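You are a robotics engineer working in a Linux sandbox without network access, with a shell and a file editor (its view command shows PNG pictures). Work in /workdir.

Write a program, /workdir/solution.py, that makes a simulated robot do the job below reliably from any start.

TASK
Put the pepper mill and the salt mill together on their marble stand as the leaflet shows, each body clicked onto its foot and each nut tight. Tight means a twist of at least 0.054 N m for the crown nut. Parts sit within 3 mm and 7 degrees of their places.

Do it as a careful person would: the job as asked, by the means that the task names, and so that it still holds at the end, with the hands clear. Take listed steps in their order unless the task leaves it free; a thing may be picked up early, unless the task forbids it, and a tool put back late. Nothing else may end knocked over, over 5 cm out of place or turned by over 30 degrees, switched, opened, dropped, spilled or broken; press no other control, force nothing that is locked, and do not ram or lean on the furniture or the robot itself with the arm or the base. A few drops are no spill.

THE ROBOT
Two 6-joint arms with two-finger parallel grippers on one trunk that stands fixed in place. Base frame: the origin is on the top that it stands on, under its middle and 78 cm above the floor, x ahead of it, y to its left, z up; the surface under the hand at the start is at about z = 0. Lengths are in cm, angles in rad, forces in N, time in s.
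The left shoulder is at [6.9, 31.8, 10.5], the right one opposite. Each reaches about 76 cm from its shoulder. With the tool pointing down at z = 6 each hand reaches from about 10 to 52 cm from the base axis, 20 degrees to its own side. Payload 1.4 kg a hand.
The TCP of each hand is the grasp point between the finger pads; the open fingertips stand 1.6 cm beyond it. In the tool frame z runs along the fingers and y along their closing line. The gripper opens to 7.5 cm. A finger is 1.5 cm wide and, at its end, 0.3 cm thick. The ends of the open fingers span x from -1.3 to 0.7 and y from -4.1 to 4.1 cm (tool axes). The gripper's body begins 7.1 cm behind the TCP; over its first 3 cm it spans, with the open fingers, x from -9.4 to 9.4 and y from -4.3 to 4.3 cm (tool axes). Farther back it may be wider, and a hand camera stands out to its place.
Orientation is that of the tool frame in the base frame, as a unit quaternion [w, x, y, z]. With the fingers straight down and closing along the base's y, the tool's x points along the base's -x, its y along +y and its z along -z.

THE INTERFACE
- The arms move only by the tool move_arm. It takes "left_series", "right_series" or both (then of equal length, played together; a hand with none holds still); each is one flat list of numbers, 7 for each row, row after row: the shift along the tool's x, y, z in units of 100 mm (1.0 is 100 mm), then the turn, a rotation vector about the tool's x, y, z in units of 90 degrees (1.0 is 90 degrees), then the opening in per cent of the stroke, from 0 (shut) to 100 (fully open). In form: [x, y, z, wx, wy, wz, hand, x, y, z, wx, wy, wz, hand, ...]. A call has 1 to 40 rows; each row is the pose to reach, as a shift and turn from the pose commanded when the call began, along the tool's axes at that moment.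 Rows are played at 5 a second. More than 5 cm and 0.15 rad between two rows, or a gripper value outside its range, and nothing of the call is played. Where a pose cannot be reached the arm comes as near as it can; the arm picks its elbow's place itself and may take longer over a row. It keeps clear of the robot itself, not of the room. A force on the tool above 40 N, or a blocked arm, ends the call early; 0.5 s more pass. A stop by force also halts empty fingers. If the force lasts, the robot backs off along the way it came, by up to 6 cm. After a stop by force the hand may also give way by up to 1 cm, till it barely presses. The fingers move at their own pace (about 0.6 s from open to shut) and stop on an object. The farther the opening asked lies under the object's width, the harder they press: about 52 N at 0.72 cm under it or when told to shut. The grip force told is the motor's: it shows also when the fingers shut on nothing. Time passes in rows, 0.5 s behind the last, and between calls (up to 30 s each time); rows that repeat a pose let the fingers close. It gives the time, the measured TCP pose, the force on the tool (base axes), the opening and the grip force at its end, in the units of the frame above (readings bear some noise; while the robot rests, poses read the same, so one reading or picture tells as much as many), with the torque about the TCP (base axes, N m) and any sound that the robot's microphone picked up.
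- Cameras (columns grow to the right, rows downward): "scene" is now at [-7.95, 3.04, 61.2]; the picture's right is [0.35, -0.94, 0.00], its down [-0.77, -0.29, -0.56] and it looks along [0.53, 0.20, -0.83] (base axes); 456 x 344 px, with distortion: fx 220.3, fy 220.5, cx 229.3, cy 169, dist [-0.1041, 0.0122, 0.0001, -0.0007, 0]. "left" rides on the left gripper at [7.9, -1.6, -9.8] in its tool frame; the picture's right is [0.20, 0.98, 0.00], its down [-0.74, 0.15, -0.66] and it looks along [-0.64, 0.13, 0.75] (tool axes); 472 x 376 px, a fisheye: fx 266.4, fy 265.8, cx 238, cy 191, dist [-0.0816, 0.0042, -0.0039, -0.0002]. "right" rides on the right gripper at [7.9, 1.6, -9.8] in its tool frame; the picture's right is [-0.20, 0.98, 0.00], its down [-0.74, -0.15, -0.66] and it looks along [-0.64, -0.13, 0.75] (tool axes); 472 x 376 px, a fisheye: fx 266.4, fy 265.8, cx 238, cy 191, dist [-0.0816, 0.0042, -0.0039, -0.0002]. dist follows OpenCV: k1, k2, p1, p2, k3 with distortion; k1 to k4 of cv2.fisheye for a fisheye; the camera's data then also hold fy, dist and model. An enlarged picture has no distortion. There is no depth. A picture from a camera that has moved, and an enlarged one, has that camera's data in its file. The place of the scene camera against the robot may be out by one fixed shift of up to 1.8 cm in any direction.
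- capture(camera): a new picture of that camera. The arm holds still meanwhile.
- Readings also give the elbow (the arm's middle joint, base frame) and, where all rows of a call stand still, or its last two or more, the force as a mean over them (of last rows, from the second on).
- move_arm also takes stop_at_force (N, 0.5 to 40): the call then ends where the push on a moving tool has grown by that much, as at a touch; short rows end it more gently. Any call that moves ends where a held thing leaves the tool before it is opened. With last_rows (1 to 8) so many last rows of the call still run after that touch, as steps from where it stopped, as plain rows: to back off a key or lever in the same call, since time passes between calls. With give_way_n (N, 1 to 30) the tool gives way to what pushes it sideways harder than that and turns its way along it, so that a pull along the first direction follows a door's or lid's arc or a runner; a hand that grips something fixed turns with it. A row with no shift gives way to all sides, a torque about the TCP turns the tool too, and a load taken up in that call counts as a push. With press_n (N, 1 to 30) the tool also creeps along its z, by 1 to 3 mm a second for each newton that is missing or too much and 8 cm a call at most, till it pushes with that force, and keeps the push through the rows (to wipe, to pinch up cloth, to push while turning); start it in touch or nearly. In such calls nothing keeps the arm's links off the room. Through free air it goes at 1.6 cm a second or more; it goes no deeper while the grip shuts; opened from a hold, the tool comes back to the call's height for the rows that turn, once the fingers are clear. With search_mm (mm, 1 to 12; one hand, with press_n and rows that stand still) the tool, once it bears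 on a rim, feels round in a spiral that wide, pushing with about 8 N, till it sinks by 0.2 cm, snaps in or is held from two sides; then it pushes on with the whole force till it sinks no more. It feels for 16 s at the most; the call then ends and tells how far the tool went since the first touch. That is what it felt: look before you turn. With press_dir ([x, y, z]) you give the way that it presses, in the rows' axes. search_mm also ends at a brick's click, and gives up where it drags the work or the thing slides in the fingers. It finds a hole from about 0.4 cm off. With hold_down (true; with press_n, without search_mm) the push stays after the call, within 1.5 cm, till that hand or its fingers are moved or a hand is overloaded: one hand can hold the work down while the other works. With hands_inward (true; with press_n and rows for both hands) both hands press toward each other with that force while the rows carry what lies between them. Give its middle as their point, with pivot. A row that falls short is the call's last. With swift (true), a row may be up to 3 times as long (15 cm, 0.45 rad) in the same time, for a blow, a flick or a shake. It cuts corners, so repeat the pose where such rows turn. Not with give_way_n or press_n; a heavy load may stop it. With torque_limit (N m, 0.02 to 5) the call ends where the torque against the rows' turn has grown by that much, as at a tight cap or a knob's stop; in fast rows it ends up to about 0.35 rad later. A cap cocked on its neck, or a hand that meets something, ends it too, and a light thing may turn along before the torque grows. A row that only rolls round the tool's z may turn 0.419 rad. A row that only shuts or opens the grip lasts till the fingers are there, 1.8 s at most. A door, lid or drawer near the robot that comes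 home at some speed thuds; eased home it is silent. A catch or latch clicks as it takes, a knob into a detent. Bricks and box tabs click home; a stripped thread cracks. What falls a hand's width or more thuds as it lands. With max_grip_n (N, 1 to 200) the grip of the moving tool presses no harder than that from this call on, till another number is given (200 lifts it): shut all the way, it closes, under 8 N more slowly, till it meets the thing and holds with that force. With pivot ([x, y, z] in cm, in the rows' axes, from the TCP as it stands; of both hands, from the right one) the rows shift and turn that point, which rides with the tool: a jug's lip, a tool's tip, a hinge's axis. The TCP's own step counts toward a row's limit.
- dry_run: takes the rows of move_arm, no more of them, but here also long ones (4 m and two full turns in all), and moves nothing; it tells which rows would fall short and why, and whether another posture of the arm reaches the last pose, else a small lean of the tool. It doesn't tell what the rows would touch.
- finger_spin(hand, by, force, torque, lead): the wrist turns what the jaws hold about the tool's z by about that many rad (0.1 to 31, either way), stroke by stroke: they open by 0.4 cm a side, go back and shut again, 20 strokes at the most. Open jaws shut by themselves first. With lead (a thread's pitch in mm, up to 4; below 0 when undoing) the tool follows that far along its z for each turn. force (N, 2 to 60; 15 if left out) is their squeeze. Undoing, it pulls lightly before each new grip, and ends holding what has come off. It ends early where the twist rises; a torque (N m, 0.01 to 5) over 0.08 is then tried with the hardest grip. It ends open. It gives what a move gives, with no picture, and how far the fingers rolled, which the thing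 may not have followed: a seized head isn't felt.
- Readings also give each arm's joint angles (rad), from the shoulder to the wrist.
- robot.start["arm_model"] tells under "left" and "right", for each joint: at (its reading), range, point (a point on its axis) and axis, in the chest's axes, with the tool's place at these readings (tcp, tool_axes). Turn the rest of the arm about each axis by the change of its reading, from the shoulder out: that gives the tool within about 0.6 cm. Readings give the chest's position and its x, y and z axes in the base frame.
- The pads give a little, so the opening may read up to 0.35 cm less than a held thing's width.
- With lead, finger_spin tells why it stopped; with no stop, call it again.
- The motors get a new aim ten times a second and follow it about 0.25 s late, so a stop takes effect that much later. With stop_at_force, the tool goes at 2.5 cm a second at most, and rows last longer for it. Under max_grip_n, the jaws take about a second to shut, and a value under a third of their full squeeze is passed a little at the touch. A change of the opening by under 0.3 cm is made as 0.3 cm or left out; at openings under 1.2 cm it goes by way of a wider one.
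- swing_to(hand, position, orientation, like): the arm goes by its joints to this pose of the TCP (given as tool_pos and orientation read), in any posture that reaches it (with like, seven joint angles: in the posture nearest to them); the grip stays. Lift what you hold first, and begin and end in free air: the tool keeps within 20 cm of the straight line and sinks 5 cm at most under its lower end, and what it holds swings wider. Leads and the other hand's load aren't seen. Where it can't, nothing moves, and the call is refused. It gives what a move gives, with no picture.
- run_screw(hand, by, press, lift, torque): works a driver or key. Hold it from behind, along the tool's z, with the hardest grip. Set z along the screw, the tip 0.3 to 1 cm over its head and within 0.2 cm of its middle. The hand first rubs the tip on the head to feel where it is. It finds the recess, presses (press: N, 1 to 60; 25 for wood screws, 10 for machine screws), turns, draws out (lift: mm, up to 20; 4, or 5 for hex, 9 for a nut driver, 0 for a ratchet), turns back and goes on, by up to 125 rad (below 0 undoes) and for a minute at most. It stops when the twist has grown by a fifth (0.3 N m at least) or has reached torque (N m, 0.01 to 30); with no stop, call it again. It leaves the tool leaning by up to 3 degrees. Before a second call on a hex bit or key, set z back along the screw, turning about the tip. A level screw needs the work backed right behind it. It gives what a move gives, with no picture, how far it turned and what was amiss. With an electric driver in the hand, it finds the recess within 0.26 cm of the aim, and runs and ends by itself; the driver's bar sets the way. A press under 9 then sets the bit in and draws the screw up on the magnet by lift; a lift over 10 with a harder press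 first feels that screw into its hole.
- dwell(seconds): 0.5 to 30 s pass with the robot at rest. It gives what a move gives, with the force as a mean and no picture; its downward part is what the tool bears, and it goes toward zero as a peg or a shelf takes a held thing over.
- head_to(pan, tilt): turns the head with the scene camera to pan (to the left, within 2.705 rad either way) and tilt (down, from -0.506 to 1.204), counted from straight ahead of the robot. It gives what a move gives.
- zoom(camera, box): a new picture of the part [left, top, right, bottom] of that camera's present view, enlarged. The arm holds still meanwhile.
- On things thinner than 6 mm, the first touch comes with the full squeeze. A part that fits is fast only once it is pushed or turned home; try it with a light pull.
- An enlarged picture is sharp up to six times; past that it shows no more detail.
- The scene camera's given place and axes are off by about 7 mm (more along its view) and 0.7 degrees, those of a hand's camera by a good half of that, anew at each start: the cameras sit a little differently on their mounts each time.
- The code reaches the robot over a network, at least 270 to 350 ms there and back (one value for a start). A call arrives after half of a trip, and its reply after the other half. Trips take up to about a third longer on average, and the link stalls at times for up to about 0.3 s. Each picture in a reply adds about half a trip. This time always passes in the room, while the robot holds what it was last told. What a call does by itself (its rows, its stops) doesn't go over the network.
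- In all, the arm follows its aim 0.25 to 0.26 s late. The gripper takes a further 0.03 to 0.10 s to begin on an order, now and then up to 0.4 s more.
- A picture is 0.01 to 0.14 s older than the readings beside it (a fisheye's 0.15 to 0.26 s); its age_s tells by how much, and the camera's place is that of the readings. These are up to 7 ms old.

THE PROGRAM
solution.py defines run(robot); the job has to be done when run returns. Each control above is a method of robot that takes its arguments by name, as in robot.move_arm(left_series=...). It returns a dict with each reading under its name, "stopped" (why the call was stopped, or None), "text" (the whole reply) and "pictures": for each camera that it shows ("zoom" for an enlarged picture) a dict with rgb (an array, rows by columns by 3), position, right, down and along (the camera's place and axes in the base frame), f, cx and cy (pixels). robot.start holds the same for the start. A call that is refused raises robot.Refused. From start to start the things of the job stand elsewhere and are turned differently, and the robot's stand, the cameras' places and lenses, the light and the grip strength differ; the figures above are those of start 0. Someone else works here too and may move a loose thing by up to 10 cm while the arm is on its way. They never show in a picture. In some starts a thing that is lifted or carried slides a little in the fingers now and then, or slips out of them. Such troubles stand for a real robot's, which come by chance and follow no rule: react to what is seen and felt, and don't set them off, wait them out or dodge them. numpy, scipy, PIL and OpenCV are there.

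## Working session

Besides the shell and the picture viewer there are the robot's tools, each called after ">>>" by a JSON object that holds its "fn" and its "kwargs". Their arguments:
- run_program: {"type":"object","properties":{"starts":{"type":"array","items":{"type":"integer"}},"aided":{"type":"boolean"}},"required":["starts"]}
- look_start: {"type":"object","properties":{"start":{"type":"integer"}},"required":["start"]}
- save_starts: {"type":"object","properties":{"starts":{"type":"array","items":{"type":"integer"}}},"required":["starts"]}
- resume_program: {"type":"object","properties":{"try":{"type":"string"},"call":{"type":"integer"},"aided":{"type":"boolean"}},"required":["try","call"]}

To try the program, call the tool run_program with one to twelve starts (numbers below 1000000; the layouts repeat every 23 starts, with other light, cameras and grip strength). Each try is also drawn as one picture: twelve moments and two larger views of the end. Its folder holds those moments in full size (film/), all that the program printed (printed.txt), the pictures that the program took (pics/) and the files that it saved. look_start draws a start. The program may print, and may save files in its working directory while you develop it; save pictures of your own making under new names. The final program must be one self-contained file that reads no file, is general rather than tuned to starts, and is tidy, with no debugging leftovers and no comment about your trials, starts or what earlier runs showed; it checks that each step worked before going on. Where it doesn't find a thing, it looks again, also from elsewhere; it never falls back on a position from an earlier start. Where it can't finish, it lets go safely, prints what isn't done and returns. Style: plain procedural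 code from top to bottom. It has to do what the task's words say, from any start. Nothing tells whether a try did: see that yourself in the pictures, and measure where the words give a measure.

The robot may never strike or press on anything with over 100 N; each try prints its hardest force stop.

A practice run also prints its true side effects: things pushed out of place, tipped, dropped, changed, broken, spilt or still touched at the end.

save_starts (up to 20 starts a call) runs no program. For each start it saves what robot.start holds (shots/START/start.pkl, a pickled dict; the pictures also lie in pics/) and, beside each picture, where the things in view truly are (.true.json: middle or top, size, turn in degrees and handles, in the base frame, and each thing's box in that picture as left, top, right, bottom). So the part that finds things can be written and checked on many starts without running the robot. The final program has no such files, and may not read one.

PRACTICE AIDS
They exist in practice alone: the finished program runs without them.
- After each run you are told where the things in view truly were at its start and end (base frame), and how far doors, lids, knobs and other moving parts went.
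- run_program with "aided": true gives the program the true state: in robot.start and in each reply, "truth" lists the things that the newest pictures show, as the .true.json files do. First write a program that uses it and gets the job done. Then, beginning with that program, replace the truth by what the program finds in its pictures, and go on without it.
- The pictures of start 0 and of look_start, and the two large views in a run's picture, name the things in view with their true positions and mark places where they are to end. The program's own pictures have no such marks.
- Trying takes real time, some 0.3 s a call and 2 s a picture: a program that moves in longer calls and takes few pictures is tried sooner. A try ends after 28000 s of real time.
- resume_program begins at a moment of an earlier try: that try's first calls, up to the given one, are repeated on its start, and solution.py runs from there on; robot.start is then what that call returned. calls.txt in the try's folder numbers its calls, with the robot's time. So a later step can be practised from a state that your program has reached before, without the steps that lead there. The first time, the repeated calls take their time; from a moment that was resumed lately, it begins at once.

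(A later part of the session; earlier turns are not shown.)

>>> {"fn": "resume_program", "kwargs": {"try": "015_start0", "call": 206, "aided": true}}

```text
start 0: the program ran to its end; ended at 582 s after 78 calls; force stops 0; side effects: none; picture: runs/017_start0/film.png
truly, at the start (base frame, cm): pepper mill foot middle [35.0, 51.2, 4.6], turned -90.0 degrees; silver cone shaft middle [44.5, 43.9, 10.6], turned -91.0 degrees; silver burr ring middle [26.0, 59.7, 4.9], turned -90.0 degrees; mill spring middle [28.5, 53.7, 5.0], turned -90.0 degrees; pepper mill head middle [43.5, 59.4, 5.3], turned -90.0 degrees; salt mill foot middle [26.5, 15.7, 4.6], turned -90.0 degrees; white cone shaft middle [35.7, 15.0, 10.6], turned -90.0 degrees; white burr ring middle [26.5, 24.7, 4.9], turned -90.0 degrees; mill spring middle [28.5, 48.2, 5.0], turned -90.0 degrees; salt mill head middle [35.0, 59.4, 5.3], turned -90.0 degrees; pepper mill body middle [43.5, 51.2, 7.7], turned -90.0 degrees; crown nut middle [23.3, 53.7, 4.4], turned -90.0 degrees; salt mill body middle [43.5, 15.0, 7.7], turned -90.0 degrees; crown nut middle [23.3, 48.2, 4.4], turned -90.0 degrees; potato piece middle [40.7, -33.4, 3.4], turned -87.0 degrees; potato piece middle [45.7, -33.1, 3.7], turned -82.0 degrees
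truly, at the end (base frame, cm): pepper mill foot middle [39.4, 35.0, 6.6], turned -111.0 degrees; silver cone shaft middle [39.5, 35.0, 11.8], turned -90.0 degrees; silver burr ring middle [39.4, 35.1, 7.3], turned 132.0 degrees; mill spring middle [39.5, 35.1, 8.9], turned 179.0 degrees; pepper mill head middle [39.5, 35.1, 16.2], turned -115.0 degrees; salt mill foot middle [26.5, 15.7, 4.6], turned -90.0 degrees; white cone shaft middle [35.7, 15.0, 10.6], turned -90.0 degrees; white burr ring middle [26.5, 24.7, 4.9], turned -90.0 degrees; mill spring middle [28.5, 48.2, 5.0], turned -90.0 degrees; pepper mill body middle [39.4, 35.0, 11.0], turned -154.0 degrees; salt mill body middle [43.5, 15.0, 7.7], turned -90.0 degrees; potato piece middle [40.7, -33.4, 3.4], turned -87.0 degrees; potato piece middle [45.7, -33.1, 3.7], turned -82.0 degrees; potato piece middle [43.9, -31.0, 2.3], turned -92.0 degrees; potato piece middle [42.2, -35.7, 2.9], turned -97.0 degrees; wooden bowl middle [41.8, -37.9, 4.2], turned -90.0 degrees
.1]
   TEXT 39 heard: snap
[39 522s] 26 [38.01 34.58 11.3 ] [-0.2, -2.3, 19.7]
[40 523s] 30 [37.98 34.5  11.28] [0.4, 0.1, 24.0]
[42 523s] watch body d [0.08 0.22 0.  ] L 0.37 off [-0.83  0.06] lean [ 4.5 -0.1] rod [0.5 0.4] s 0.69
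   TRUE pepper mill body [39.4, 35.1, 11.0] -154.0 1 [6.9, 15.2]
[46 529s] watch body d [-0.19 -0.01  0.08] L 1.38 off [-0.18  0.01] lean [-0.4 -0.3] rod [ 0.2 -0.6] s 0.8
   TRUE pepper mill foot [39.4, 35.0, 6.6] -112.0 0 [5.6, 7.5]
   TRUE silver cone shaft [39.5, 35.0, 11.8] -90.0 0 [4.8, 18.8]
   TRUE silver burr ring [39.4, 35.1, 7.3] 132.0 0 [6.0, 8.6]
   TRUE mill spring [39.5, 35.1, 8.9] 179.0 0 [7.5, 10.3]
   TRUE pepper mill body [39.4, 35.0, 11.0] -154.0 0 [6.9, 15.1]
[48 538s] sight head moved [-0.33 -0.56 -0.26] z -0.26 sup 0.87 off [-0.22 -0.5  -3.82]
[50 541s] sight head moved [ 0.15 -0.06 -0.08] z -0.34 sup 0.84 off [0.33 0.07 0.42]
[52 543s] sight head moved [0.1  0.11 0.09] z -0.25 sup 0.9 off [ 0.2  -0.05  0.38]
[54 545s] sight head moved [-0.04 -0.02 -0.08] z -0.33 sup 0.92 off [ 0.04  0.   -0.01]
[56 550s] == width 4.98 heading -22.52960100022417
[59 556s] watch head d [0.1  0.07 0.1 ] L 13.97 off [0.26 0.09] lean [-0.  -0.4] rod [-0.8 -0.3] s 0.91
   TRUE pepper mill head [39.6, 35.1, 21.1] -114.0 2 [19.4, 22.9]
[62 559s] watch head d [ 0.   -0.2  -0.05] L 13.14 off [ 0.01 -0.11] lean [-0.1  0.1] rod [-0.9 -0.3] s 0.84
[65 562s] watch head d [ 0.02 -0.03 -0.  ] L 13.61 off [-0.08 -0.06] lean [ 0.1 -0. ] rod [-1.  -0.3] s 0.82
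[68 567s] watch head d [-0.06  0.05  0.08] L 13.09 off [-0.02  0.01] lean [1.  0.4] rod [-0.8 -0.3] s 0.84
   TRUE pepper mill head [39.4, 35.0, 20.3] -115.0 4 [18.4, 22.2]
[71 571s] watch head d [-0.06  0.18 -0.02] L 9.72 off [0.05 0.04] lean [0.4 0.4] rod [-1.2  0. ] s 0.8
   TRUE pepper mill head [39.5, 35.1, 16.9] -114.0 3 [15.0, 18.7]
[74 575s] watch head d [ 0.04 -0.03  0.11] L 9.23 off [ 0.15 -0.04] lean [2.6 0.6] rod [-1.   0.5] s 0.72
   TRUE pepper mill head [39.6, 35.1, 16.3] -114.0 4 [14.4, 18.2]
[78 581s] watch head d [ 0.02 -0.11 -0.04] L 8.96 off [-0.02 -0.14] lean [0.7 0.4] rod [-0.8  0.7] s 0.84
   TRUE pepper mill foot [39.4, 35.0, 6.6] -111.0 0 [5.6, 7.5]
   TRUE silver cone shaft [39.5, 35.0, 11.8] -90.0 0 [4.8, 18.8]
   TRUE silver burr ring [39.4, 35.1, 7.3] 132.0 0 [6.0, 8.6]
   TRUE mill spring [39.5, 35.1, 8.9] 179.0 0 [7.5, 10.3]
   TRUE pepper mill head [39.5, 35.1, 16.2] -115.0 0 [14.5, 17.8]
   TRUE pepper mill body [39.4, 35.0, 11.0] -154.0 0 [6.9, 15.1]
```

```bash
cd /workdir; cut -c1-150 runs/017_start0/printed.txt | head -40; ls runs/017_start0/*.pkl
```

```text
[2 455s] sight body moved [-1.24 -0.79 -0.23] z -0.23 sup 0.78 off [-1.   -0.63 -5.54]
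[4 459s] sight body moved [ 0.36 -0.05 -0.07] z -0.3 sup 0.82 off [ 0.44 -0.08 -0.24]
[6 461s] sight body moved [ 0.14 -0.    0.05] z -0.25 sup 0.83 off [ 0.2  -0.01 -0.16]
[8 469s] trim [ 0.21 -0.01] -> [-0.04 -0.03] 2
[11 475s] == width 4.42 heading -22.20012636145062
[14 481s] watch body d [-0.06  0.19  0.16] L 14.07 off [-0.34  0.39] lean [2.8 0. ] rod [-0.1 -0. ] s 0.88
   TRUE pepper mill body [39.3, 35.4, 23.7] -153.0 2 [19.5, 27.9]
[17 488s] watch body d [ 0.01 -0.01 -0.02] L 3.13 off [-0.24 -0.07] lean [1.3 0.5] rod [ 0.1 -0.1] s 0.82
[20 491s] watch body d [-0.05  0.   -0.01] L 2.07 off [-0.24 -0.04] lean [0.7 0.1] rod [ 0.1 -0.1] s 0.83
[23 494s] watch body d [ 0.05 -0.04 -0.13] L 2.08 off [-0.02 -0.04] lean [ 0.8 -0.7] rod [ 0.1 -0. ] s 0.8
[26 497s] watch body d [-0.01 -0.19  0.04] L 2.2 off [-0.   -0.13] lean [ 0.4 -0.8] rod [ 0.2 -0.3] s 0.78
[28 507s] trim [0.03 0.13] -> [0.09 0.05] 2
[30 507s] watch body d [ 0.03  0.12 -0.02] L 2.11 off [-0.04  0.08] lean [ 0.7 -0.5] rod [ 0.1 -0.4] s 0.79
[33 511s] watch body d [-0.03 -0.08  0.06] L 1.47 off [-0.14  0.02] lean [ 1.9 -0.6] rod [ 0.1 -0.5] s 0.8
   TRUE pepper mill body [39.4, 35.1, 11.2] -154.0 1 [7.1, 15.4]
[34 514s] 6 [38.42 34.65 12.23] [-0.1, -0.4, 3.2]
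[35 516s] 10 [38.37 34.59 12.15] [0.2, -0.9, 6.9]
[36 517s] 14 [38.27 34.63 12.08] [0.8, 0.3, 11.3]
[37 519s] 18 [38.19 34.62 11.98] [0.3, -0.2, 14.1]
[38 520s] 22 [38.02 34.6  11.74] [0.1, -0.2, 19.1]
   TEXT 39 heard: snap
[39 522s] 26 [38.01 34.58 11.3 ] [-0.2, -2.3, 19.7]
[40 523s] 30 [37.98 34.5  11.28] [0.4, 0.1, 24.0]
[42 523s] watch body d [0.08 0.22 0.  ] L 0.37 off [-0.83  0.06] lean [ 4.5 -0.1] rod [0.5 0.4] s 0.69
   TRUE pepper mill body [39.4, 35.1, 11.0] -154.0 1 [6.9, 15.2]
[46 529s] watch body d [-0.19 -0.01  0.08] L 1.38 off [-0.18  0.01] lean [-0.4 -0.3] rod [ 0.2 -0.6] s 0.8
   TRUE pepper mill foot [39.4, 35.0, 6.6] -112.0 0 [5.6, 7.5]
   TRUE silver cone shaft [39.5, 35.0, 11.8] -90.0 0 [4.8, 18.8]
   TRUE silver burr ring [39.4, 35.1, 7.3] 132.0 0 [6.0, 8.6]
   TRUE mill spring [39.5, 35.1, 8.9] 179.0 0 [7.5, 10.3]
   TRUE pepper mill body [39.4, 35.0, 11.0] -154.0 0 [6.9, 15.1]
[48 538s] sight head moved [-0.33 -0.56 -0.26] z -0.26 sup 0.87 off [-0.22 -0.5  -3.82]
[50 541s] sight head moved [ 0.15 -0.06 -0.08] z -0.34 sup 0.84 off [0.33 0.07 0.42]
[52 543s] sight head moved [0.1  0.11 0.09] z -0.25 sup 0.9 off [ 0.2  -0.05  0.38]
[54 545s] sight head moved [-0.04 -0.02 -0.08] z -0.33 sup 0.92 off [ 0.04  0.   -0.01]
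[56 550s] == width 4.98 heading -22.52960100022417
[59 556s] watch head d [0.1  0.07 0.1 ] L 13.97 off [0.26 0.09] lean [-0.  -0.4] rod [-0.8 -0.3] s 0.91
   TRUE pepper mill head [39.6, 35.1, 21.1] -114.0 2 [19.4, 22.9]
[62 559s] watch head d [ 0.   -0.2  -0.05] L 13.14 off [ 0.01 -0.11] lean [-0.1  0.1] rod [-0.9 -0.3] s 0.84
[65 562s] watch head d [ 0.02 -0.03 -0.  ] L 13.61 off [-0.08 -0.06] lean [ 0.1 -0. ] rod [-1.  -0.3] s 0.82
runs/017_start0/ck_0236_bd2.pkl
runs/017_start0/ck_0252_body.pkl
runs/017_start0/ck_0274_hd.pkl
runs/017_start0/ck_0284_head.pkl
runs/017_start0/log.pkl
runs/017_start0/views.pkl
```

```bash
cd /workdir; ls; wc -l src/*.py dev/*.py
```

```text
__pycache__
dev
pics
runs
shots
solution.py
src
start0
  146 src/1_base.py
  169 src/2_arm.py
  300 src/3_sight.py
  135 src/4_survey.py
  162 src/5_parts.py
  103 src/6_moves.py
  215 src/7_work.py
   21 dev/base.py
   50 dev/cal0.py
   30 dev/fing.py
   11 dev/grid.py
   62 dev/hooks.py
   40 dev/kfit.py
   39 dev/kin.py
   15 dev/mont.py
   42 dev/prof.py
   18 dev/replay.py
   34 dev/t_a.py
   24 dev/t_b.py
   19 dev/t_c.py
   17 dev/t_cal.py
   23 dev/t_d.py
   39 dev/t_fric.py
   17 dev/t_sur.py
   14 dev/t_x.py
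   23 dev/v0.py
   97 dev/v1.py
 1865 total
```

```bash
cd /workdir; cat src/1_base.py src/2_arm.py src/3_sight.py
```

```text
"""Assemble the pepper mill and the salt mill on their marble stand with the left arm.

The arm is calibrated against the stand, every part is found by matching its outline in
the hand camera's pictures, and each one is steered onto its mill by sight.
Lengths are in cm, angles in rad.
"""
from types import SimpleNamespace

import cv2
import numpy as np
from scipy.spatial import ConvexHull
from scipy.spatial.transform import Rotation

UP = np.array([0.0, 0.0, 1.0])
DEG = np.pi / 180

# Sections of the turned parts as (radius, height), anticlockwise.
PROFILE = {
    'foot': [(.65, 0), (2.5, 0), (2.5, 1.3), (1.99, 1.3), (1.99, 1.75), (1.88, 1.9), (1.75, 1.9),
             (1.68, 1.8), (1.68, .4), (.65, .4)],
    'shaft': [(0, 1.1), (1.1, 1.1), (1.1, 1.3), (.62, 2.9), (.3, 2.9), (.3, 12.7),
              (.27, 12.7), (.27, 13.9), (.2, 14), (0, 14)],
    'ring': [(1.2, 0), (1.6, 0), (1.6, 2.5), (1.5, 2.6), (1.3, 2.6), (1.2, 2.5)],
    'spring': [(.44, 0), (.58, 0), (.58, 2.8), (.44, 2.8)],
    'body': [(2.05, 0), (2.5, 0), (2.5, 1), (2.43, 1.14), (2.5, 1.6), (2.44, 2.6), (2.19, 4), (2.06, 5.3),
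             (2.2, 6.3), (2.42, 7.4), (2.33, 7.9), (2.28, 8.2), (1.77, 8.2), (1.65, 1)],
    'head': [(.35, 0), (1.5, 0), (1.57, .48), (2.02, .58), (2.41, 1.05), (2.55, 1.63), (2.43, 2.27),
             (2.04, 2.82), (1.26, 3.2), (.35, 3.3)],
    'nut': [(0, 0), (.84, 0), (.84, 1.02), (.72, 1.33), (.38, 1.52), (0, 1.6)],
    'cone': [(0, 1.1), (1.1, 1.1), (1.1, 1.3), (.62, 2.9), (0, 2.9)],
    'holder': [(.6, 0), (1.5, 0), (1.5, 1.15), (1.42, 1.25), (.6, 1.25)],
    'rim': [(2.67, 0), (2.87, 0), (2.87, .4), (2.67, .4)],
}
PROFILE = {kind: np.array(points, float) for kind, points in PROFILE.items()}

# The stand's frame lies in the middle of its top, with the labels at -x and pepper at +y.
STAND_HALF = (4.6, 9.0)
STAND_THICK = 2.0
SEAT_Y = {'pepper': 4.8, 'salt': -4.8}
LABEL_X, LABEL_HALF = -3.8, (0.64, 2.56)
BLOCK_THICK = 3.6

# Sections of a finger in the tool frame: z, x from, x to, inner face, outer face.
FINGER = np.array([(1.6, .68, -.03, 0, .3), (.6, .78, -.81, -.05, .39), (-.6, .81, -1.84, -.02, .57),
                   (-2, .9, -3.14, .07, .92), (-4, 1.05, -4.9, .18, 1.64), (-6, 1.11, -7.65, .2, 2.45)])
FULL_OPENING = 7.5
TIP = np.array([0.33, 0, 1.6])

MILLS = ('pepper', 'salt')
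WOODEN = ('body', 'foot', 'head')

S = SimpleNamespace()


class Trouble(Exception):
    """A step could not be done."""


# ---------------------------------------------------------------- geometry

def unit(v):
    return v / (np.linalg.norm(v, axis=-1, keepdims=True) + 1e-12)


def rot(vector):
    return cv2.Rodrigues(np.asarray(vector, float))[0]


def rotvec(R):
    return Rotation.from_matrix(R).as_rotvec()


def squared_up(R):
    U, _, V = np.linalg.svd(R)
    return U @ V


def swing(a, b):
    """The smallest rotation that takes direction a to direction b."""
    axis = np.cross(a, b)
    return rot(unit(axis) * np.arctan2(np.linalg.norm(axis), a @ b))


def tool_axes(heading, tilt):
    """Fingers down, their tips leaning by tilt toward heading; the camera is behind them."""
    return rot(UP * heading) @ rot([0, -tilt, 0]) @ np.diag([-1.0, 1.0, -1.0])


def thing(kind, pos, R=None, **more):
    return SimpleNamespace(kind=kind, pos=np.array(pos, float), R=np.eye(3) if R is None else R, **more)


def height(kind):
    return PROFILE[kind][:, 1].max()


def radius(kind):
    return PROFILE[kind][:, 0].max()


def on_axis(part, h):
    return part.pos + h * part.R[:, 2]


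def lean(part):
    return np.arccos(np.clip(part.R[2, 2], -1, 1))


def flat_distance(a, b):
    return np.linalg.norm((np.asarray(a) - b)[..., :2], axis=-1)


def seat(mill):
    return S.stand.pos + SEAT_Y[mill] * S.stand.R[:, 1]


def board_z():
    return S.stand.pos[2] - STAND_THICK


def finger_corners(width, side, grown=0.0):
    """Corners of one finger's sections in the tool frame."""
    return np.array([[(x, side * (width / 2 + y), z + grown)
                      for x, y in ((x0 + grown, y0 - grown), (x0 + grown, y1 + grown),
                                   (x1 - grown, y1 + grown), (x1 - grown, y0 - grown))]
                     for z, x0, x1, y0, y1 in FINGER])


def box(xs, ys, zs):
    return np.array([(x, y, z) for x in xs for y in ys for z in zs], float)


def hand_pieces(width):
    """Corners of the hand's convex pieces in the tool frame: fingers, palm, camera stalk, camera."""
    pieces = []
    for side in (1, -1):
        corners = finger_corners(width, side, 0.06)
        pieces += [corners[:3].reshape(-1, 3), corners[2:].reshape(-1, 3)]
    return pieces + [box((-9.5, 1.3), (-5.5, 5.5), (-6.3, -14)), box((1, 7), (-3, 1), (-9, -13)),
                     box((6, 9.5), (-3.6, .4), (-7.1, -12))]


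def half_spaces(corners):
    return np.unique(ConvexHull(corners).equations.round(4), axis=0)


# ---------------------------------------------------------------- the arm

JOINTS = [0, 1, 3, 4, 5, 6]
# A joint stays put until its aim is this far away; the elbow also droops a little.
FRICTION = np.array([.0075, .015, .0195, .017, .014, .017])
DROOP = np.array([0, 0, .003, 0, 0, 0])
STIFFNESS = np.array([80, 80, 80, 10, 10, 10])
# Spread of the arm's unknown errors: joint zeros, sag per N m, tool shift and turn, base tilt.
ERROR_SPREAD = np.array([.04] * 6 + [.004, .008, .012, .012] + [.1] * 3 + [.008] * 3 + [.004] * 2)
LINK_WEIGHT = np.array([14.4, 9.6, 4.6, 3.9, 6.9])


def learn_arm(start):
    model = start['arm_model']['left']
    chest_axes = np.array(start['chest axes'], float).T
    chest = np.array(start['chest position'], float)
    S.arm = SimpleNamespace(
        points=np.array(model['point'])[JOINTS] @ chest_axes.T + chest,
        axes=unit(np.array(model['axis'])[JOINTS] @ chest_axes.T),
        at=np.array(model['at'])[JOINTS], limits=np.array(model['range'])[JOINTS],
        tcp=chest_axes @ model['tcp'] + chest, R=squared_up(chest_axes @ np.array(model['tool_axes']).T))
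    S.errors = np.zeros(len(ERROR_SPREAD))
    S.opening = FULL_OPENING
    take_reading(start)
    S.aim = S.q.copy()


def chain(q):
    """Tool place, tool axes, joint points and joint axes of an arm without errors."""
    R, shift, points, axes = np.eye(3), np.zeros(3), [], []
    for point, axis, turn in zip(S.arm.points, S.arm.axes, q - S.arm.at):
        points.append(R @ point + shift)
        axes.append(R @ axis)
        R = R @ rot(axis * turn)
        shift = points[-1] - R @ point
    return R @ S.arm.tcp + shift, R @ S.arm.R, np.array(points), np.array(axes)


def jacobian(q, point=None):
    P, _, points, axes = chain(q)
    return np.vstack([np.cross(axes, (P if point is None else point) - points).T, axes.T])


def tool_pose(q=None, errors=None):
    """Where the tool truly is at these joint readings."""
    q = S.q if q is None else q
    errors = S.errors if errors is None else errors
    _, R, points, axes = chain(q)
    middles = np.vstack([(points[1:4] + points[2:5]) / 2, points[5], points[5] + 4 * R[:, 2]])
    bent = q + errors[:6]
    for j in range(1, 5):
        arm = LINK_WEIGHT[j - 1:] @ (middles[j - 1:] - points[j]) / 100
        bent[j] += errors[5 + j] * (axes[j, 1] * arm[0] - axes[j, 0] * arm[1])
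    P, R = chain(bent)[:2]
    level, base = rot([errors[16], errors[17], 0]), S.arm.points[0]
    return level @ (P + R @ errors[10:13] - base) + base, level @ R @ rot(errors[13:16])


def joints_for(P, R, near, pose_of=tool_pose):
    """Joint readings that put the tool at this pose, or None if there are none near by."""
    q = near.copy()
    for _ in range(25):
        p, r = pose_of(q)[:2]
        miss = np.r_[P - p, rotvec(R @ r.T)]
        if np.abs(miss * [1, 1, 1, 10, 10, 10]).max() < 0.003:
            return q
        step = np.linalg.lstsq(jacobian(q), miss, rcond=1e-5)[0]
        q = q + step * min(1, 0.5 / np.abs(step).max())
    return None


def joint_room(q):
    return -1.0 if q is None else min((q - S.arm.limits[:, 0]).min(), (S.arm.limits[:, 1] - q).min())


def posture_for(P, R):
    """Joint readings for a pose, from the ordinary elbow-up posture."""
    out = P - 15 * R[:, 2] - S.arm.points[0]
    return joints_for(P, R, np.array([np.arctan2(out[1], out[0]) * S.arm.axes[0, 2], -0.1, 1.8, 1.0, 1.57, 0]))


def take_reading(reply):
    """Keep a reply; the finer position reading sharpens the rounded joint angles."""
    q = np.array(reply['left_joint angles'])[JOINTS]
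    J = jacobian(q)[:3]
    miss = np.array(reply['left_tool_pos']) - chain(q)[0]
    S.q = q + J.T @ np.linalg.solve(J @ J.T + 100 * np.eye(3), miss)
    S.width, S.squeeze = reply['left_gripper_width'], reply['left_grip_force']
    S.text = reply['text']


def reset_aim():
    """Tell the arm to stay where it is, so that its aim is known again."""
    P, R = chain(S.q)[:2]
    x, y, z, w = Rotation.from_matrix(R).as_quat()
    S.aim = S.q.copy()
    take_reading(S.robot.swing_to(hand='left', position=P.tolist(), orientation=[w, x, y, z]))


def play(aims, openings=None, **options):
    """Send joint aims as rows. Returns why the arm stopped early, or None."""
    steps = []
    for last, aim, opening in zip([S.aim] + aims, aims, openings or [S.opening] * len(aims)):
        motion = jacobian(aim) @ (aim - last)
        count = int(max(np.linalg.norm(motion[:3]) / 4.7, np.linalg.norm(motion[3:]) / 0.142)) + 1
        steps += [(between, opening) for between in np.linspace(last, aim, count + 1)[1:]]
    for first in range(0, len(steps), 40):
        P0, R0 = chain(S.aim)[:2]
        rows = []
        for aim, opening in steps[first:first + 40]:
            P, R = chain(aim)[:2]
            rows += [*(R0.T @ (P - P0) / 10), *(rotvec(R0.T @ R) / (90 * DEG)),
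                     np.clip(100 * opening / FULL_OPENING, 0, 100)]
        reply = S.robot.move_arm(left_series=[float(v) for v in rows], **options)
        S.aim, S.opening = aim.copy(), opening
        take_reading(reply)
        if reply['stopped']:
            reset_aim()
            return reply['stopped']
    return None


def aims_along(postures):
    """Aims that lead each joint by its friction, so that it follows these postures."""
    lead = np.clip((S.aim - S.q + DROOP) / FRICTION, -1, 1)
    aims, last = [], S.q
    for q in postures:
        lead = np.clip(lead + (q - last) / 0.001, -1, 1)
        aims.append(np.clip(q + lead * FRICTION - DROOP, S.arm.limits[:, 0] + 1e-3, S.arm.limits[:, 1] - 1e-3))
        last = q
    return aims


def postures_along(poses, step, about=None):
    """Postures on straight lines through the poses, easing in and out of each leg.

    The point `about` (tool frame) is the one that moves straight.
    """
    about = np.zeros(3) if about is None else about
    q, (P0, R0), postures = S.q, tool_pose(), []
    for P1, R1 in poses:
        a, b, turn = P0 + R0 @ about, P1 + R1 @ about, rotvec(R1 @ R0.T)
        count = int(np.ceil(1.5 * max(np.linalg.norm(P1 - P0) / step, np.linalg.norm(turn) / 0.115))) + 1
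        for u in np.arange(1, count + 1) / count:
            u = u * u * (3 - 2 * u)
            R = rot(turn * u) @ R0
            q = joints_for(a + u * (b - a) - R @ about, R, q)
            if joint_room(q) < -0.03:
                raise Trouble('a pose is out of reach')
            postures.append(q)
        P0, R0 = P1, R1
    return postures


def move(*poses, step=3.0, opening=None, about=None):
    aims = aims_along(postures_along(poses, step, about))
    return play(aims, None if opening is None else [opening] * len(aims))


def set_jaws(opening, **options):
    """Open or shut the jaws with the joints resting in the middle of their friction."""
    rest = S.q - DROOP
    play([rest] * 3, [S.opening, opening, opening], **options)
    for _ in range(3):
        if abs(S.width - opening) < 0.3 or (S.width > opening and S.squeeze > 2):
            break
        play([rest] * 2)


# ---------------------------------------------------------------- pictures

def camera_of(picture):
    image = np.sqrt(picture['rgb'].astype(np.float32) / 255 + 0.02)
    return SimpleNamespace(
        pos=np.array(picture['position'], float),
        R=squared_up(np.c_[picture['right'], picture['down'], picture['along']]),
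        focal=np.array([picture['f'], picture.get('fy', picture['f'])]),
        centre=np.array([picture['cx'], picture['cy']]), size=np.array(image.shape[1::-1]),
        model=picture.get('model'), dist=picture.get('dist'),
        rgb=picture['rgb'], image=cv2.GaussianBlur(image, (0, 0), 0.7), fields={}, blinds=[])


def project(cam, X):
    v = (X - cam.pos) @ cam.R
    xy = v[..., :2] / np.maximum(v[..., 2:], 1e-3)
    if cam.model:
        r = np.linalg.norm(xy, axis=-1, keepdims=True) + 1e-9
        bent = np.arctan(r) if cam.model == 'fisheye' else r
        xy = xy * bent / r * (1 + cam.dist[0] * bent ** 2 + cam.dist[1] * bent ** 4)
    return xy * cam.focal + cam.centre


def in_frame(cam, pixels, border=3):
    return ((pixels > border) & (pixels < cam.size - 1 - border)).all(-1)


def hand_camera_pose(q=None, errors=None):
    P, R = tool_pose(q, errors)
    return P + R @ S.mount.pos, R @ S.mount.R


def blinds_for(camera):
    """Half-spaces of the convex pieces of the arm that hide things from a camera."""
    P, R = tool_pose()
    pieces = [piece @ R.T + P for piece in hand_pieces(S.width)]
    if camera == 'left':
        return [half_spaces(piece) for piece in pieces[:-2]]
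    joints, cube = [*chain(S.q)[2][1:], P + R @ [-4.4, 0, -12]], box(*[(-3.5, 3.5)] * 3)
    pieces += [np.vstack([a + cube, b + cube]) for a, b in zip(joints, joints[1:])]
    return [half_spaces(piece) for piece in pieces]


def look(points, margin, camera='left'):
    """An enlarged picture that shows these points with a margin (cm) round them."""
    lens = S.lens[camera]
    if camera == 'left':
        lens.pos, lens.R = hand_camera_pose()
    points = np.atleast_2d(points)
    pixels = project(lens, points)
    border = margin * lens.focal[0] / np.linalg.norm(points - lens.pos, axis=1)[:, None]
    low, high = (pixels - border).min(0), (pixels + border).max(0)
    half = np.clip((high - low).max() / 2, lens.size[0] / 12, lens.size[1] / 2 - 1)
    middle = np.clip((low + high) / 2, half, lens.size - half)
    reply = S.robot.zoom(camera=camera, box=[int(v) for v in np.r_[middle - half, middle + half]])
    cam = camera_of(reply['pictures']['zoom'])
    cam.pos, cam.R, cam.blinds = lens.pos.copy(), lens.R.copy(), blinds_for(camera)
    return cam


def sample(image, pixels):
    pixels = pixels.astype(np.float32)
    return cv2.remap(image, pixels[..., 0], pixels[..., 1], cv2.INTER_LINEAR, borderMode=cv2.BORDER_REPLICATE)


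# ---------------------------------------------------------------- outlines

def line(a, b, step):
    """Points along a straight edge, each with its direction and how far it may be smoothed."""
    a, b = np.array(a, float), np.array(b, float)
    count = int(np.ceil(np.linalg.norm(b - a) / step))
    u = (np.arange(count)[:, None] + 0.5) / count
    return np.c_[a + u * (b - a), np.tile(unit(b - a), (count, 1)), np.full(count, 0.26)]


def turned_outline(profile, eye, step):
    """Silhouette and sharp rims of a turned part, in its own frame."""
    far, bearing = np.hypot(eye[0], eye[1]), np.arctan2(eye[1], eye[0])
    sides = np.roll(profile, -1, 0) - profile
    normals = unit(np.c_[sides[:, 1], -sides[:, 0]])
    edges = []
    for i, (r, z) in enumerate(profile):
        count = int(2 * np.pi * r / step)
        angle = (np.arange(count) + 0.5) * 2 * np.pi / max(count, 1)
        before, after = (n[0] * (far * np.cos(angle) - r) + n[1] * (eye[2] - z) > 0 for n in normals[[i - 1, i]])
        angle = angle[(before ^ after) | (before & after & (normals[i - 1] @ normals[i] < 0.6))] + bearing
        c, s = np.cos(angle), np.sin(angle)
        edges.append(np.c_[r * c, r * s, z + 0 * c, -s, c, 0 * c, 0 * c])
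        if normals[i, 0] > 0.01:
            grazing = (r - normals[i, 1] * (eye[2] - z) / normals[i, 0]) / far
            if abs(grazing) < 1:
                r1, z1 = profile[i] + sides[i]
                for a in bearing + np.arccos(grazing) * np.array([1, -1]):
                    c, s = np.cos(a), np.sin(a)
                    edges.append(line((r * c, r * s, z), (r1 * c, r1 * s, z1), step))
    return np.vstack(edges)


def stand_outline(eye, step):
    (hx, hy), (lx, ly), edges = STAND_HALF, LABEL_HALF, []
    for side, y in zip((1, -1), SEAT_Y.values()):
        z = -STAND_THICK * (side * eye[0] > hx)
        edges.append(line((side * hx, -hy, z), (side * hx, hy, z), step))
        z = -STAND_THICK * (side * eye[1] > hy)
        edges.append(line((-hx, side * hy, z), (hx, side * hy, z), step))
        for k in (1, -1):
            edges.append(line((LABEL_X + k * lx, y - ly + .4, 0), (LABEL_X + k * lx, y + ly - .4, 0), step))
            edges.append(line((LABEL_X - .3, y + k * ly, 0), (LABEL_X + .3, y + k * ly, 0), step))
        angle = np.arange(0, 2 * np.pi, step / radius('rim'))
        c, s = np.cos(angle), np.sin(angle)
        near = c * eye[0] + s * (eye[1] - y) > 0
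        for r, raised in ((PROFILE['rim'][0, 0], near), (radius('rim'), ~near)):
            edges.append(np.c_[r * c, y + r * s, height('rim') * raised, -s, c, 0 * c, 0 * c])
    return np.vstack(edges)


def fingers_outline(width, eye, step):
    edges = []
    for side in (1, -1):
        corners = finger_corners(width, side)
        for level, (a, b) in enumerate(zip(corners[:-2], corners[1:-1])):
            normals = np.cross(np.roll(a, -1, 0) - a, b - a)
            normals *= np.sign(((a - a.mean(0)) * normals).sum(1))[:, None]
            facing = ((eye - a) * normals).sum(1) > 0
            edges += [line(a[k], b[k], step) for k in range(4) if facing[k] != facing[k - 1]]
            edges += [line(a[k], a[(k + 1) % 4], step / 2) for k in range(4) if facing[k] and level == 0]
    return np.vstack(edges)


def hidden_by_turned(part, X, eye):
    """Which points a turned part hides from the eye."""
    start, way = (X - part.pos) @ part.R, unit(eye - X) @ part.R
    a = PROFILE[part.kind] - [0.015, 0]
    side = np.roll(a, -1, 0) - a
    rise = np.where(np.abs(side[:, 1]) < 1e-3, 1e-3, side[:, 1])
    slope = side[:, 0] / rise
    r0, dr = a[:, 0] + slope * (start[:, 2:] - a[:, 1]), slope * way[:, 2:]
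    A = (way[:, :2] ** 2).sum(1, keepdims=True) - dr ** 2
    B = (way[:, :2] * start[:, :2]).sum(1, keepdims=True) - r0 * dr
    disc = B ** 2 - A * ((start[:, :2] ** 2).sum(1, keepdims=True) - r0 ** 2)
    hidden = np.zeros(len(X), bool)
    for sign in (1, -1):
        t = (-B + sign * np.sqrt(np.maximum(disc, 0))) / (A + 1e-12)
        u = (start[:, 2:] + t * way[:, 2:] - a[:, 1]) / rise
        hidden |= ((disc > 0) & (t > 0.08) & (u >= 0) & (u <= 1)).any(1)
    return hidden


def hidden_by_hand(cam, X):
    hidden = np.zeros(len(X), bool)
    for planes in cam.blinds:
        towards = (cam.pos - X) @ planes[:, :3].T
        t = -(X @ planes[:, :3].T + planes[:, 3]) / (towards + 1e-12)
        hidden |= np.where(towards < 0, t, 0).max(1).clip(0) < np.where(towards >= 0, t, 1).min(1).clip(None, 1)
    return hidden


def outline(cam, item, others=(), spacing=4.0, clipped=True):
    """Rows of (point, direction, smoothing length) for the edges of a thing that the camera sees."""
    eye = (cam.pos - item.pos) @ item.R
    step = spacing * np.linalg.norm(eye) / cam.focal[0]
    if item.kind == 'stand':
        edges = stand_outline(eye, step)
    elif item.kind == 'fingers':
        edges = fingers_outline(item.width, eye, step)
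    else:
        edges = turned_outline(PROFILE[item.kind], eye, step)
    edges = np.c_[edges[:, :3] @ item.R.T + item.pos, edges[:, 3:6] @ item.R.T, edges[:, 6]]
    if clipped:
        edges = edges[in_frame(cam, project(cam, edges[:, :3]))]
        if item.kind != 'fingers':
            edges = edges[~hidden_by_hand(cam, edges[:, :3])]
    sight = unit(on_axis(item, 1) - cam.pos)
    for other in [item] + [o for o in others if o is not item]:
        if other.kind in PROFILE and (item.kind == 'stand' or np.linalg.norm(
                np.cross(on_axis(other, height(other.kind) / 2) - cam.pos, sight)) < 5 + height(other.kind) + (
                height(item.kind) if item.kind in PROFILE else 0)):
            edges = edges[~hidden_by_turned(other, edges[:, :3], cam.pos)]
    return edges


def in_picture(cam, edges):
    """Pixels of edge points and the unit normals of the edges there."""
    pixels = project(cam, edges[:, :3])
    along = unit(project(cam, edges[:, :3] + 0.01 * edges[:, 3:6]) - pixels)
    return pixels, np.c_[-along[:, 1], along[:, 0]]


# ---------------------------------------------------------------- matching

def edge_field(cam, blur):
    """Direction of the edges at this scale as a doubled angle, fading out where they are faint."""
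    blur = 1.4 ** np.round(np.log(max(blur, 1.0)) / np.log(1.4))
    if blur not in cam.fields:
        soft = cv2.GaussianBlur(cam.image, (0, 0), blur) * (blur * 2.5 / 8)
        gx, gy = cv2.Sobel(soft, -1, 1, 0), cv2.Sobel(soft, -1, 0, 1)
        xx, xy, yy = (gx * gx).sum(2), (gx * gy).sum(2), (gy * gy).sum(2)
        cam.fields[blur] = (np.dstack([xx - yy, 2 * xy]) / (xx + yy + 0.05 ** 2)[..., None]).astype(np.float32)
    return cam.fields[blur]


def match(cam, edges, shifts, grain):
    """How well the edges agree with the picture for each shift; grain is the shifts' spacing."""
    if len(edges) < 8:
        return np.zeros(len(shifts))
    edges = edges[np.linspace(0, len(edges) - 1, min(len(edges), 160)).astype(int)]
    nx, ny = in_picture(cam, edges)[1].T
    field = edge_field(cam, 0.4 * grain * cam.focal[0] / np.linalg.norm(edges[:, :3].mean(0) - cam.pos))
    pixels = project(cam, edges[None, :, :3] + shifts[:, None])
    found = sample(field, pixels)
    agree = np.maximum(found[..., 0] * (nx * nx - ny * ny) + found[..., 1] * 2 * nx * ny, 0) ** 2
    return (agree * in_frame(cam, pixels)).mean(1)


def grid(reach, grain, a=(1, 0, 0), b=(0, 1, 0)):
    u = np.arange(-round(reach / grain), round(reach / grain) + 1) * grain
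    return (u[:, None, None] * np.asarray(a) + u[None, :, None] * np.asarray(b)).reshape(-1, 3)


def best_shift(cam, items, others, reach, axes):
    """The shift along two axes at which the items' outlines match best, and how well they do."""
    others = items + [o for o in others if not any(o is item for item in items)]
    edges, shift = np.vstack([outline(cam, item, others) for item in items]), np.zeros(3)
    for span, grain in ((reach, max(reach / 14, 0.04)), (reach / 7, max(reach / 40, 0.02))):
        shifts = shift + grid(span, grain, axes[:, 0], axes[:, 1])
        scores = match(cam, edges, shifts, grain) * (1 - 0.1 * (shifts ** 2).sum(1) / reach ** 2)
        shift = shifts[scores.argmax()]
    return shift, scores.max()


def snap(cam, item, others, reach, axes=np.eye(3)):
    shift, score = best_shift(cam, [item], others, reach, axes)
    item.pos = item.pos + shift
    return score


def nearest_edges(cam, edges, width):
    """For each edge point: the offset along its normal to a strong edge near by, and its strength."""
    pixels, normals = in_picture(cam, edges)
    span = np.maximum(3, edges[:, 6] * cam.focal[0] / np.linalg.norm(edges[:, :3] - cam.pos, axis=1))
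    along = normals[:, ::-1] * [1, -1] * span[:, None]
    steps = np.arange(-width - 1, width + 1.01, 0.5)
    across = pixels[:, None] + steps[:, None] * normals[:, None]
    strip = sum(sample(cam.image, across + k * along[:, None]) for k in np.arange(-3, 4) / 7) / 7
    slope = np.linalg.norm(strip[:, 2:] - strip[:, :-2], axis=2)
    left, middle, right = slope[:, :-2], slope[:, 1:-1], slope[:, 2:]
    merit = ((middle > left) & (middle >= right)) * np.minimum(middle, 0.1) * np.exp(-1.4 * (steps[2:-2] / width) ** 2)
    best = np.arange(len(edges)), merit.argmax(1)
    curve = np.minimum(left[best] - 2 * middle[best] + right[best], -1e-6)
    offset = steps[2:-2][best[1]] + np.clip(0.25 * (left[best] - right[best]) / curve, -0.5, 0.5)
    return normals, offset, np.clip(middle[best] / 0.03, 0, 1) * (merit[best] > 0)


def slack(item, shift=(0, 0, 0), turn=(0, 0, 0), axes=np.eye(3), about=None):
    """How far a thing or camera may be from its supposed pose: along and about the given axes."""
    arm = np.zeros(3) if about is None else item.pos - about
    turns = axes * turn
    return item, np.block([[axes * shift, np.cross(turns.T, arm).T], [np.zeros((3, 3)), turns]])


def refine(cams, items, slacks, others=(), widths=(10, 7, 5, 4, 3, 2.5)):
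    """Move the things and cameras with slack until the outlines of the items lie on picture edges.

    Each item gets `support`, the share of its outline that is confirmed. Returns the covariance.
    """
    others = list(items) + [o for o in others if not any(o is item for item in items)]
    spent = np.zeros(6 * len(slacks))
    for width in widths:
        rows, offsets, strengths, owners = [np.zeros((0, len(spent)))], [[]], [[]], [[]]
        for cam in cams:
            for number, item in enumerate(items):
                edges = outline(cam, item, others)
                if not len(edges):
                    continue
                normals, offset, strength = nearest_edges(cam, edges, width)
                X = edges[:, :3]
                pull = np.stack([((project(cam, X + 1e-3 * e) - project(cam, X)) * normals).sum(1) / 1e-3
                                 for e in np.eye(3)], 1)
                rows.append(np.hstack([((mover is item) - (mover is cam))
                                       * np.c_[pull, np.cross(X - mover.pos, pull)] @ basis for mover, basis in slacks]))
                offsets.append(offset)
                strengths.append(strength)
                owners.append(np.full(len(X), number))
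        J, offset, strength, owner = np.vstack(rows), *map(np.concatenate, (offsets, strengths, owners))
        scale, change = max(0.8, 0.35 * width), np.zeros(len(spent))
        for _ in range(8):
            weight = strength / (1 + ((offset - J @ change) / scale) ** 2) ** 2 / (3 * scale) ** 2
            information = J.T @ (J * weight[:, None]) + np.eye(len(spent))
            change = np.linalg.solve(information, J.T @ (weight * offset) - spent)
        spent += change
        for (mover, basis), part in zip(slacks, change.reshape(-1, 6)):
            motion = basis @ part
            mover.pos, mover.R = mover.pos + motion[:3], rot(motion[3:]) @ mover.R
    confirmed = strength * (np.abs(offset - J @ change) < 1.5)
    for number, item in enumerate(items):
        item.support = confirmed[owner == number].sum() / max((owner == number).sum(), 20)
    basis = slacks[0][1]
    return basis @ np.linalg.inv(information)[:6, :6] @ basis.T
```

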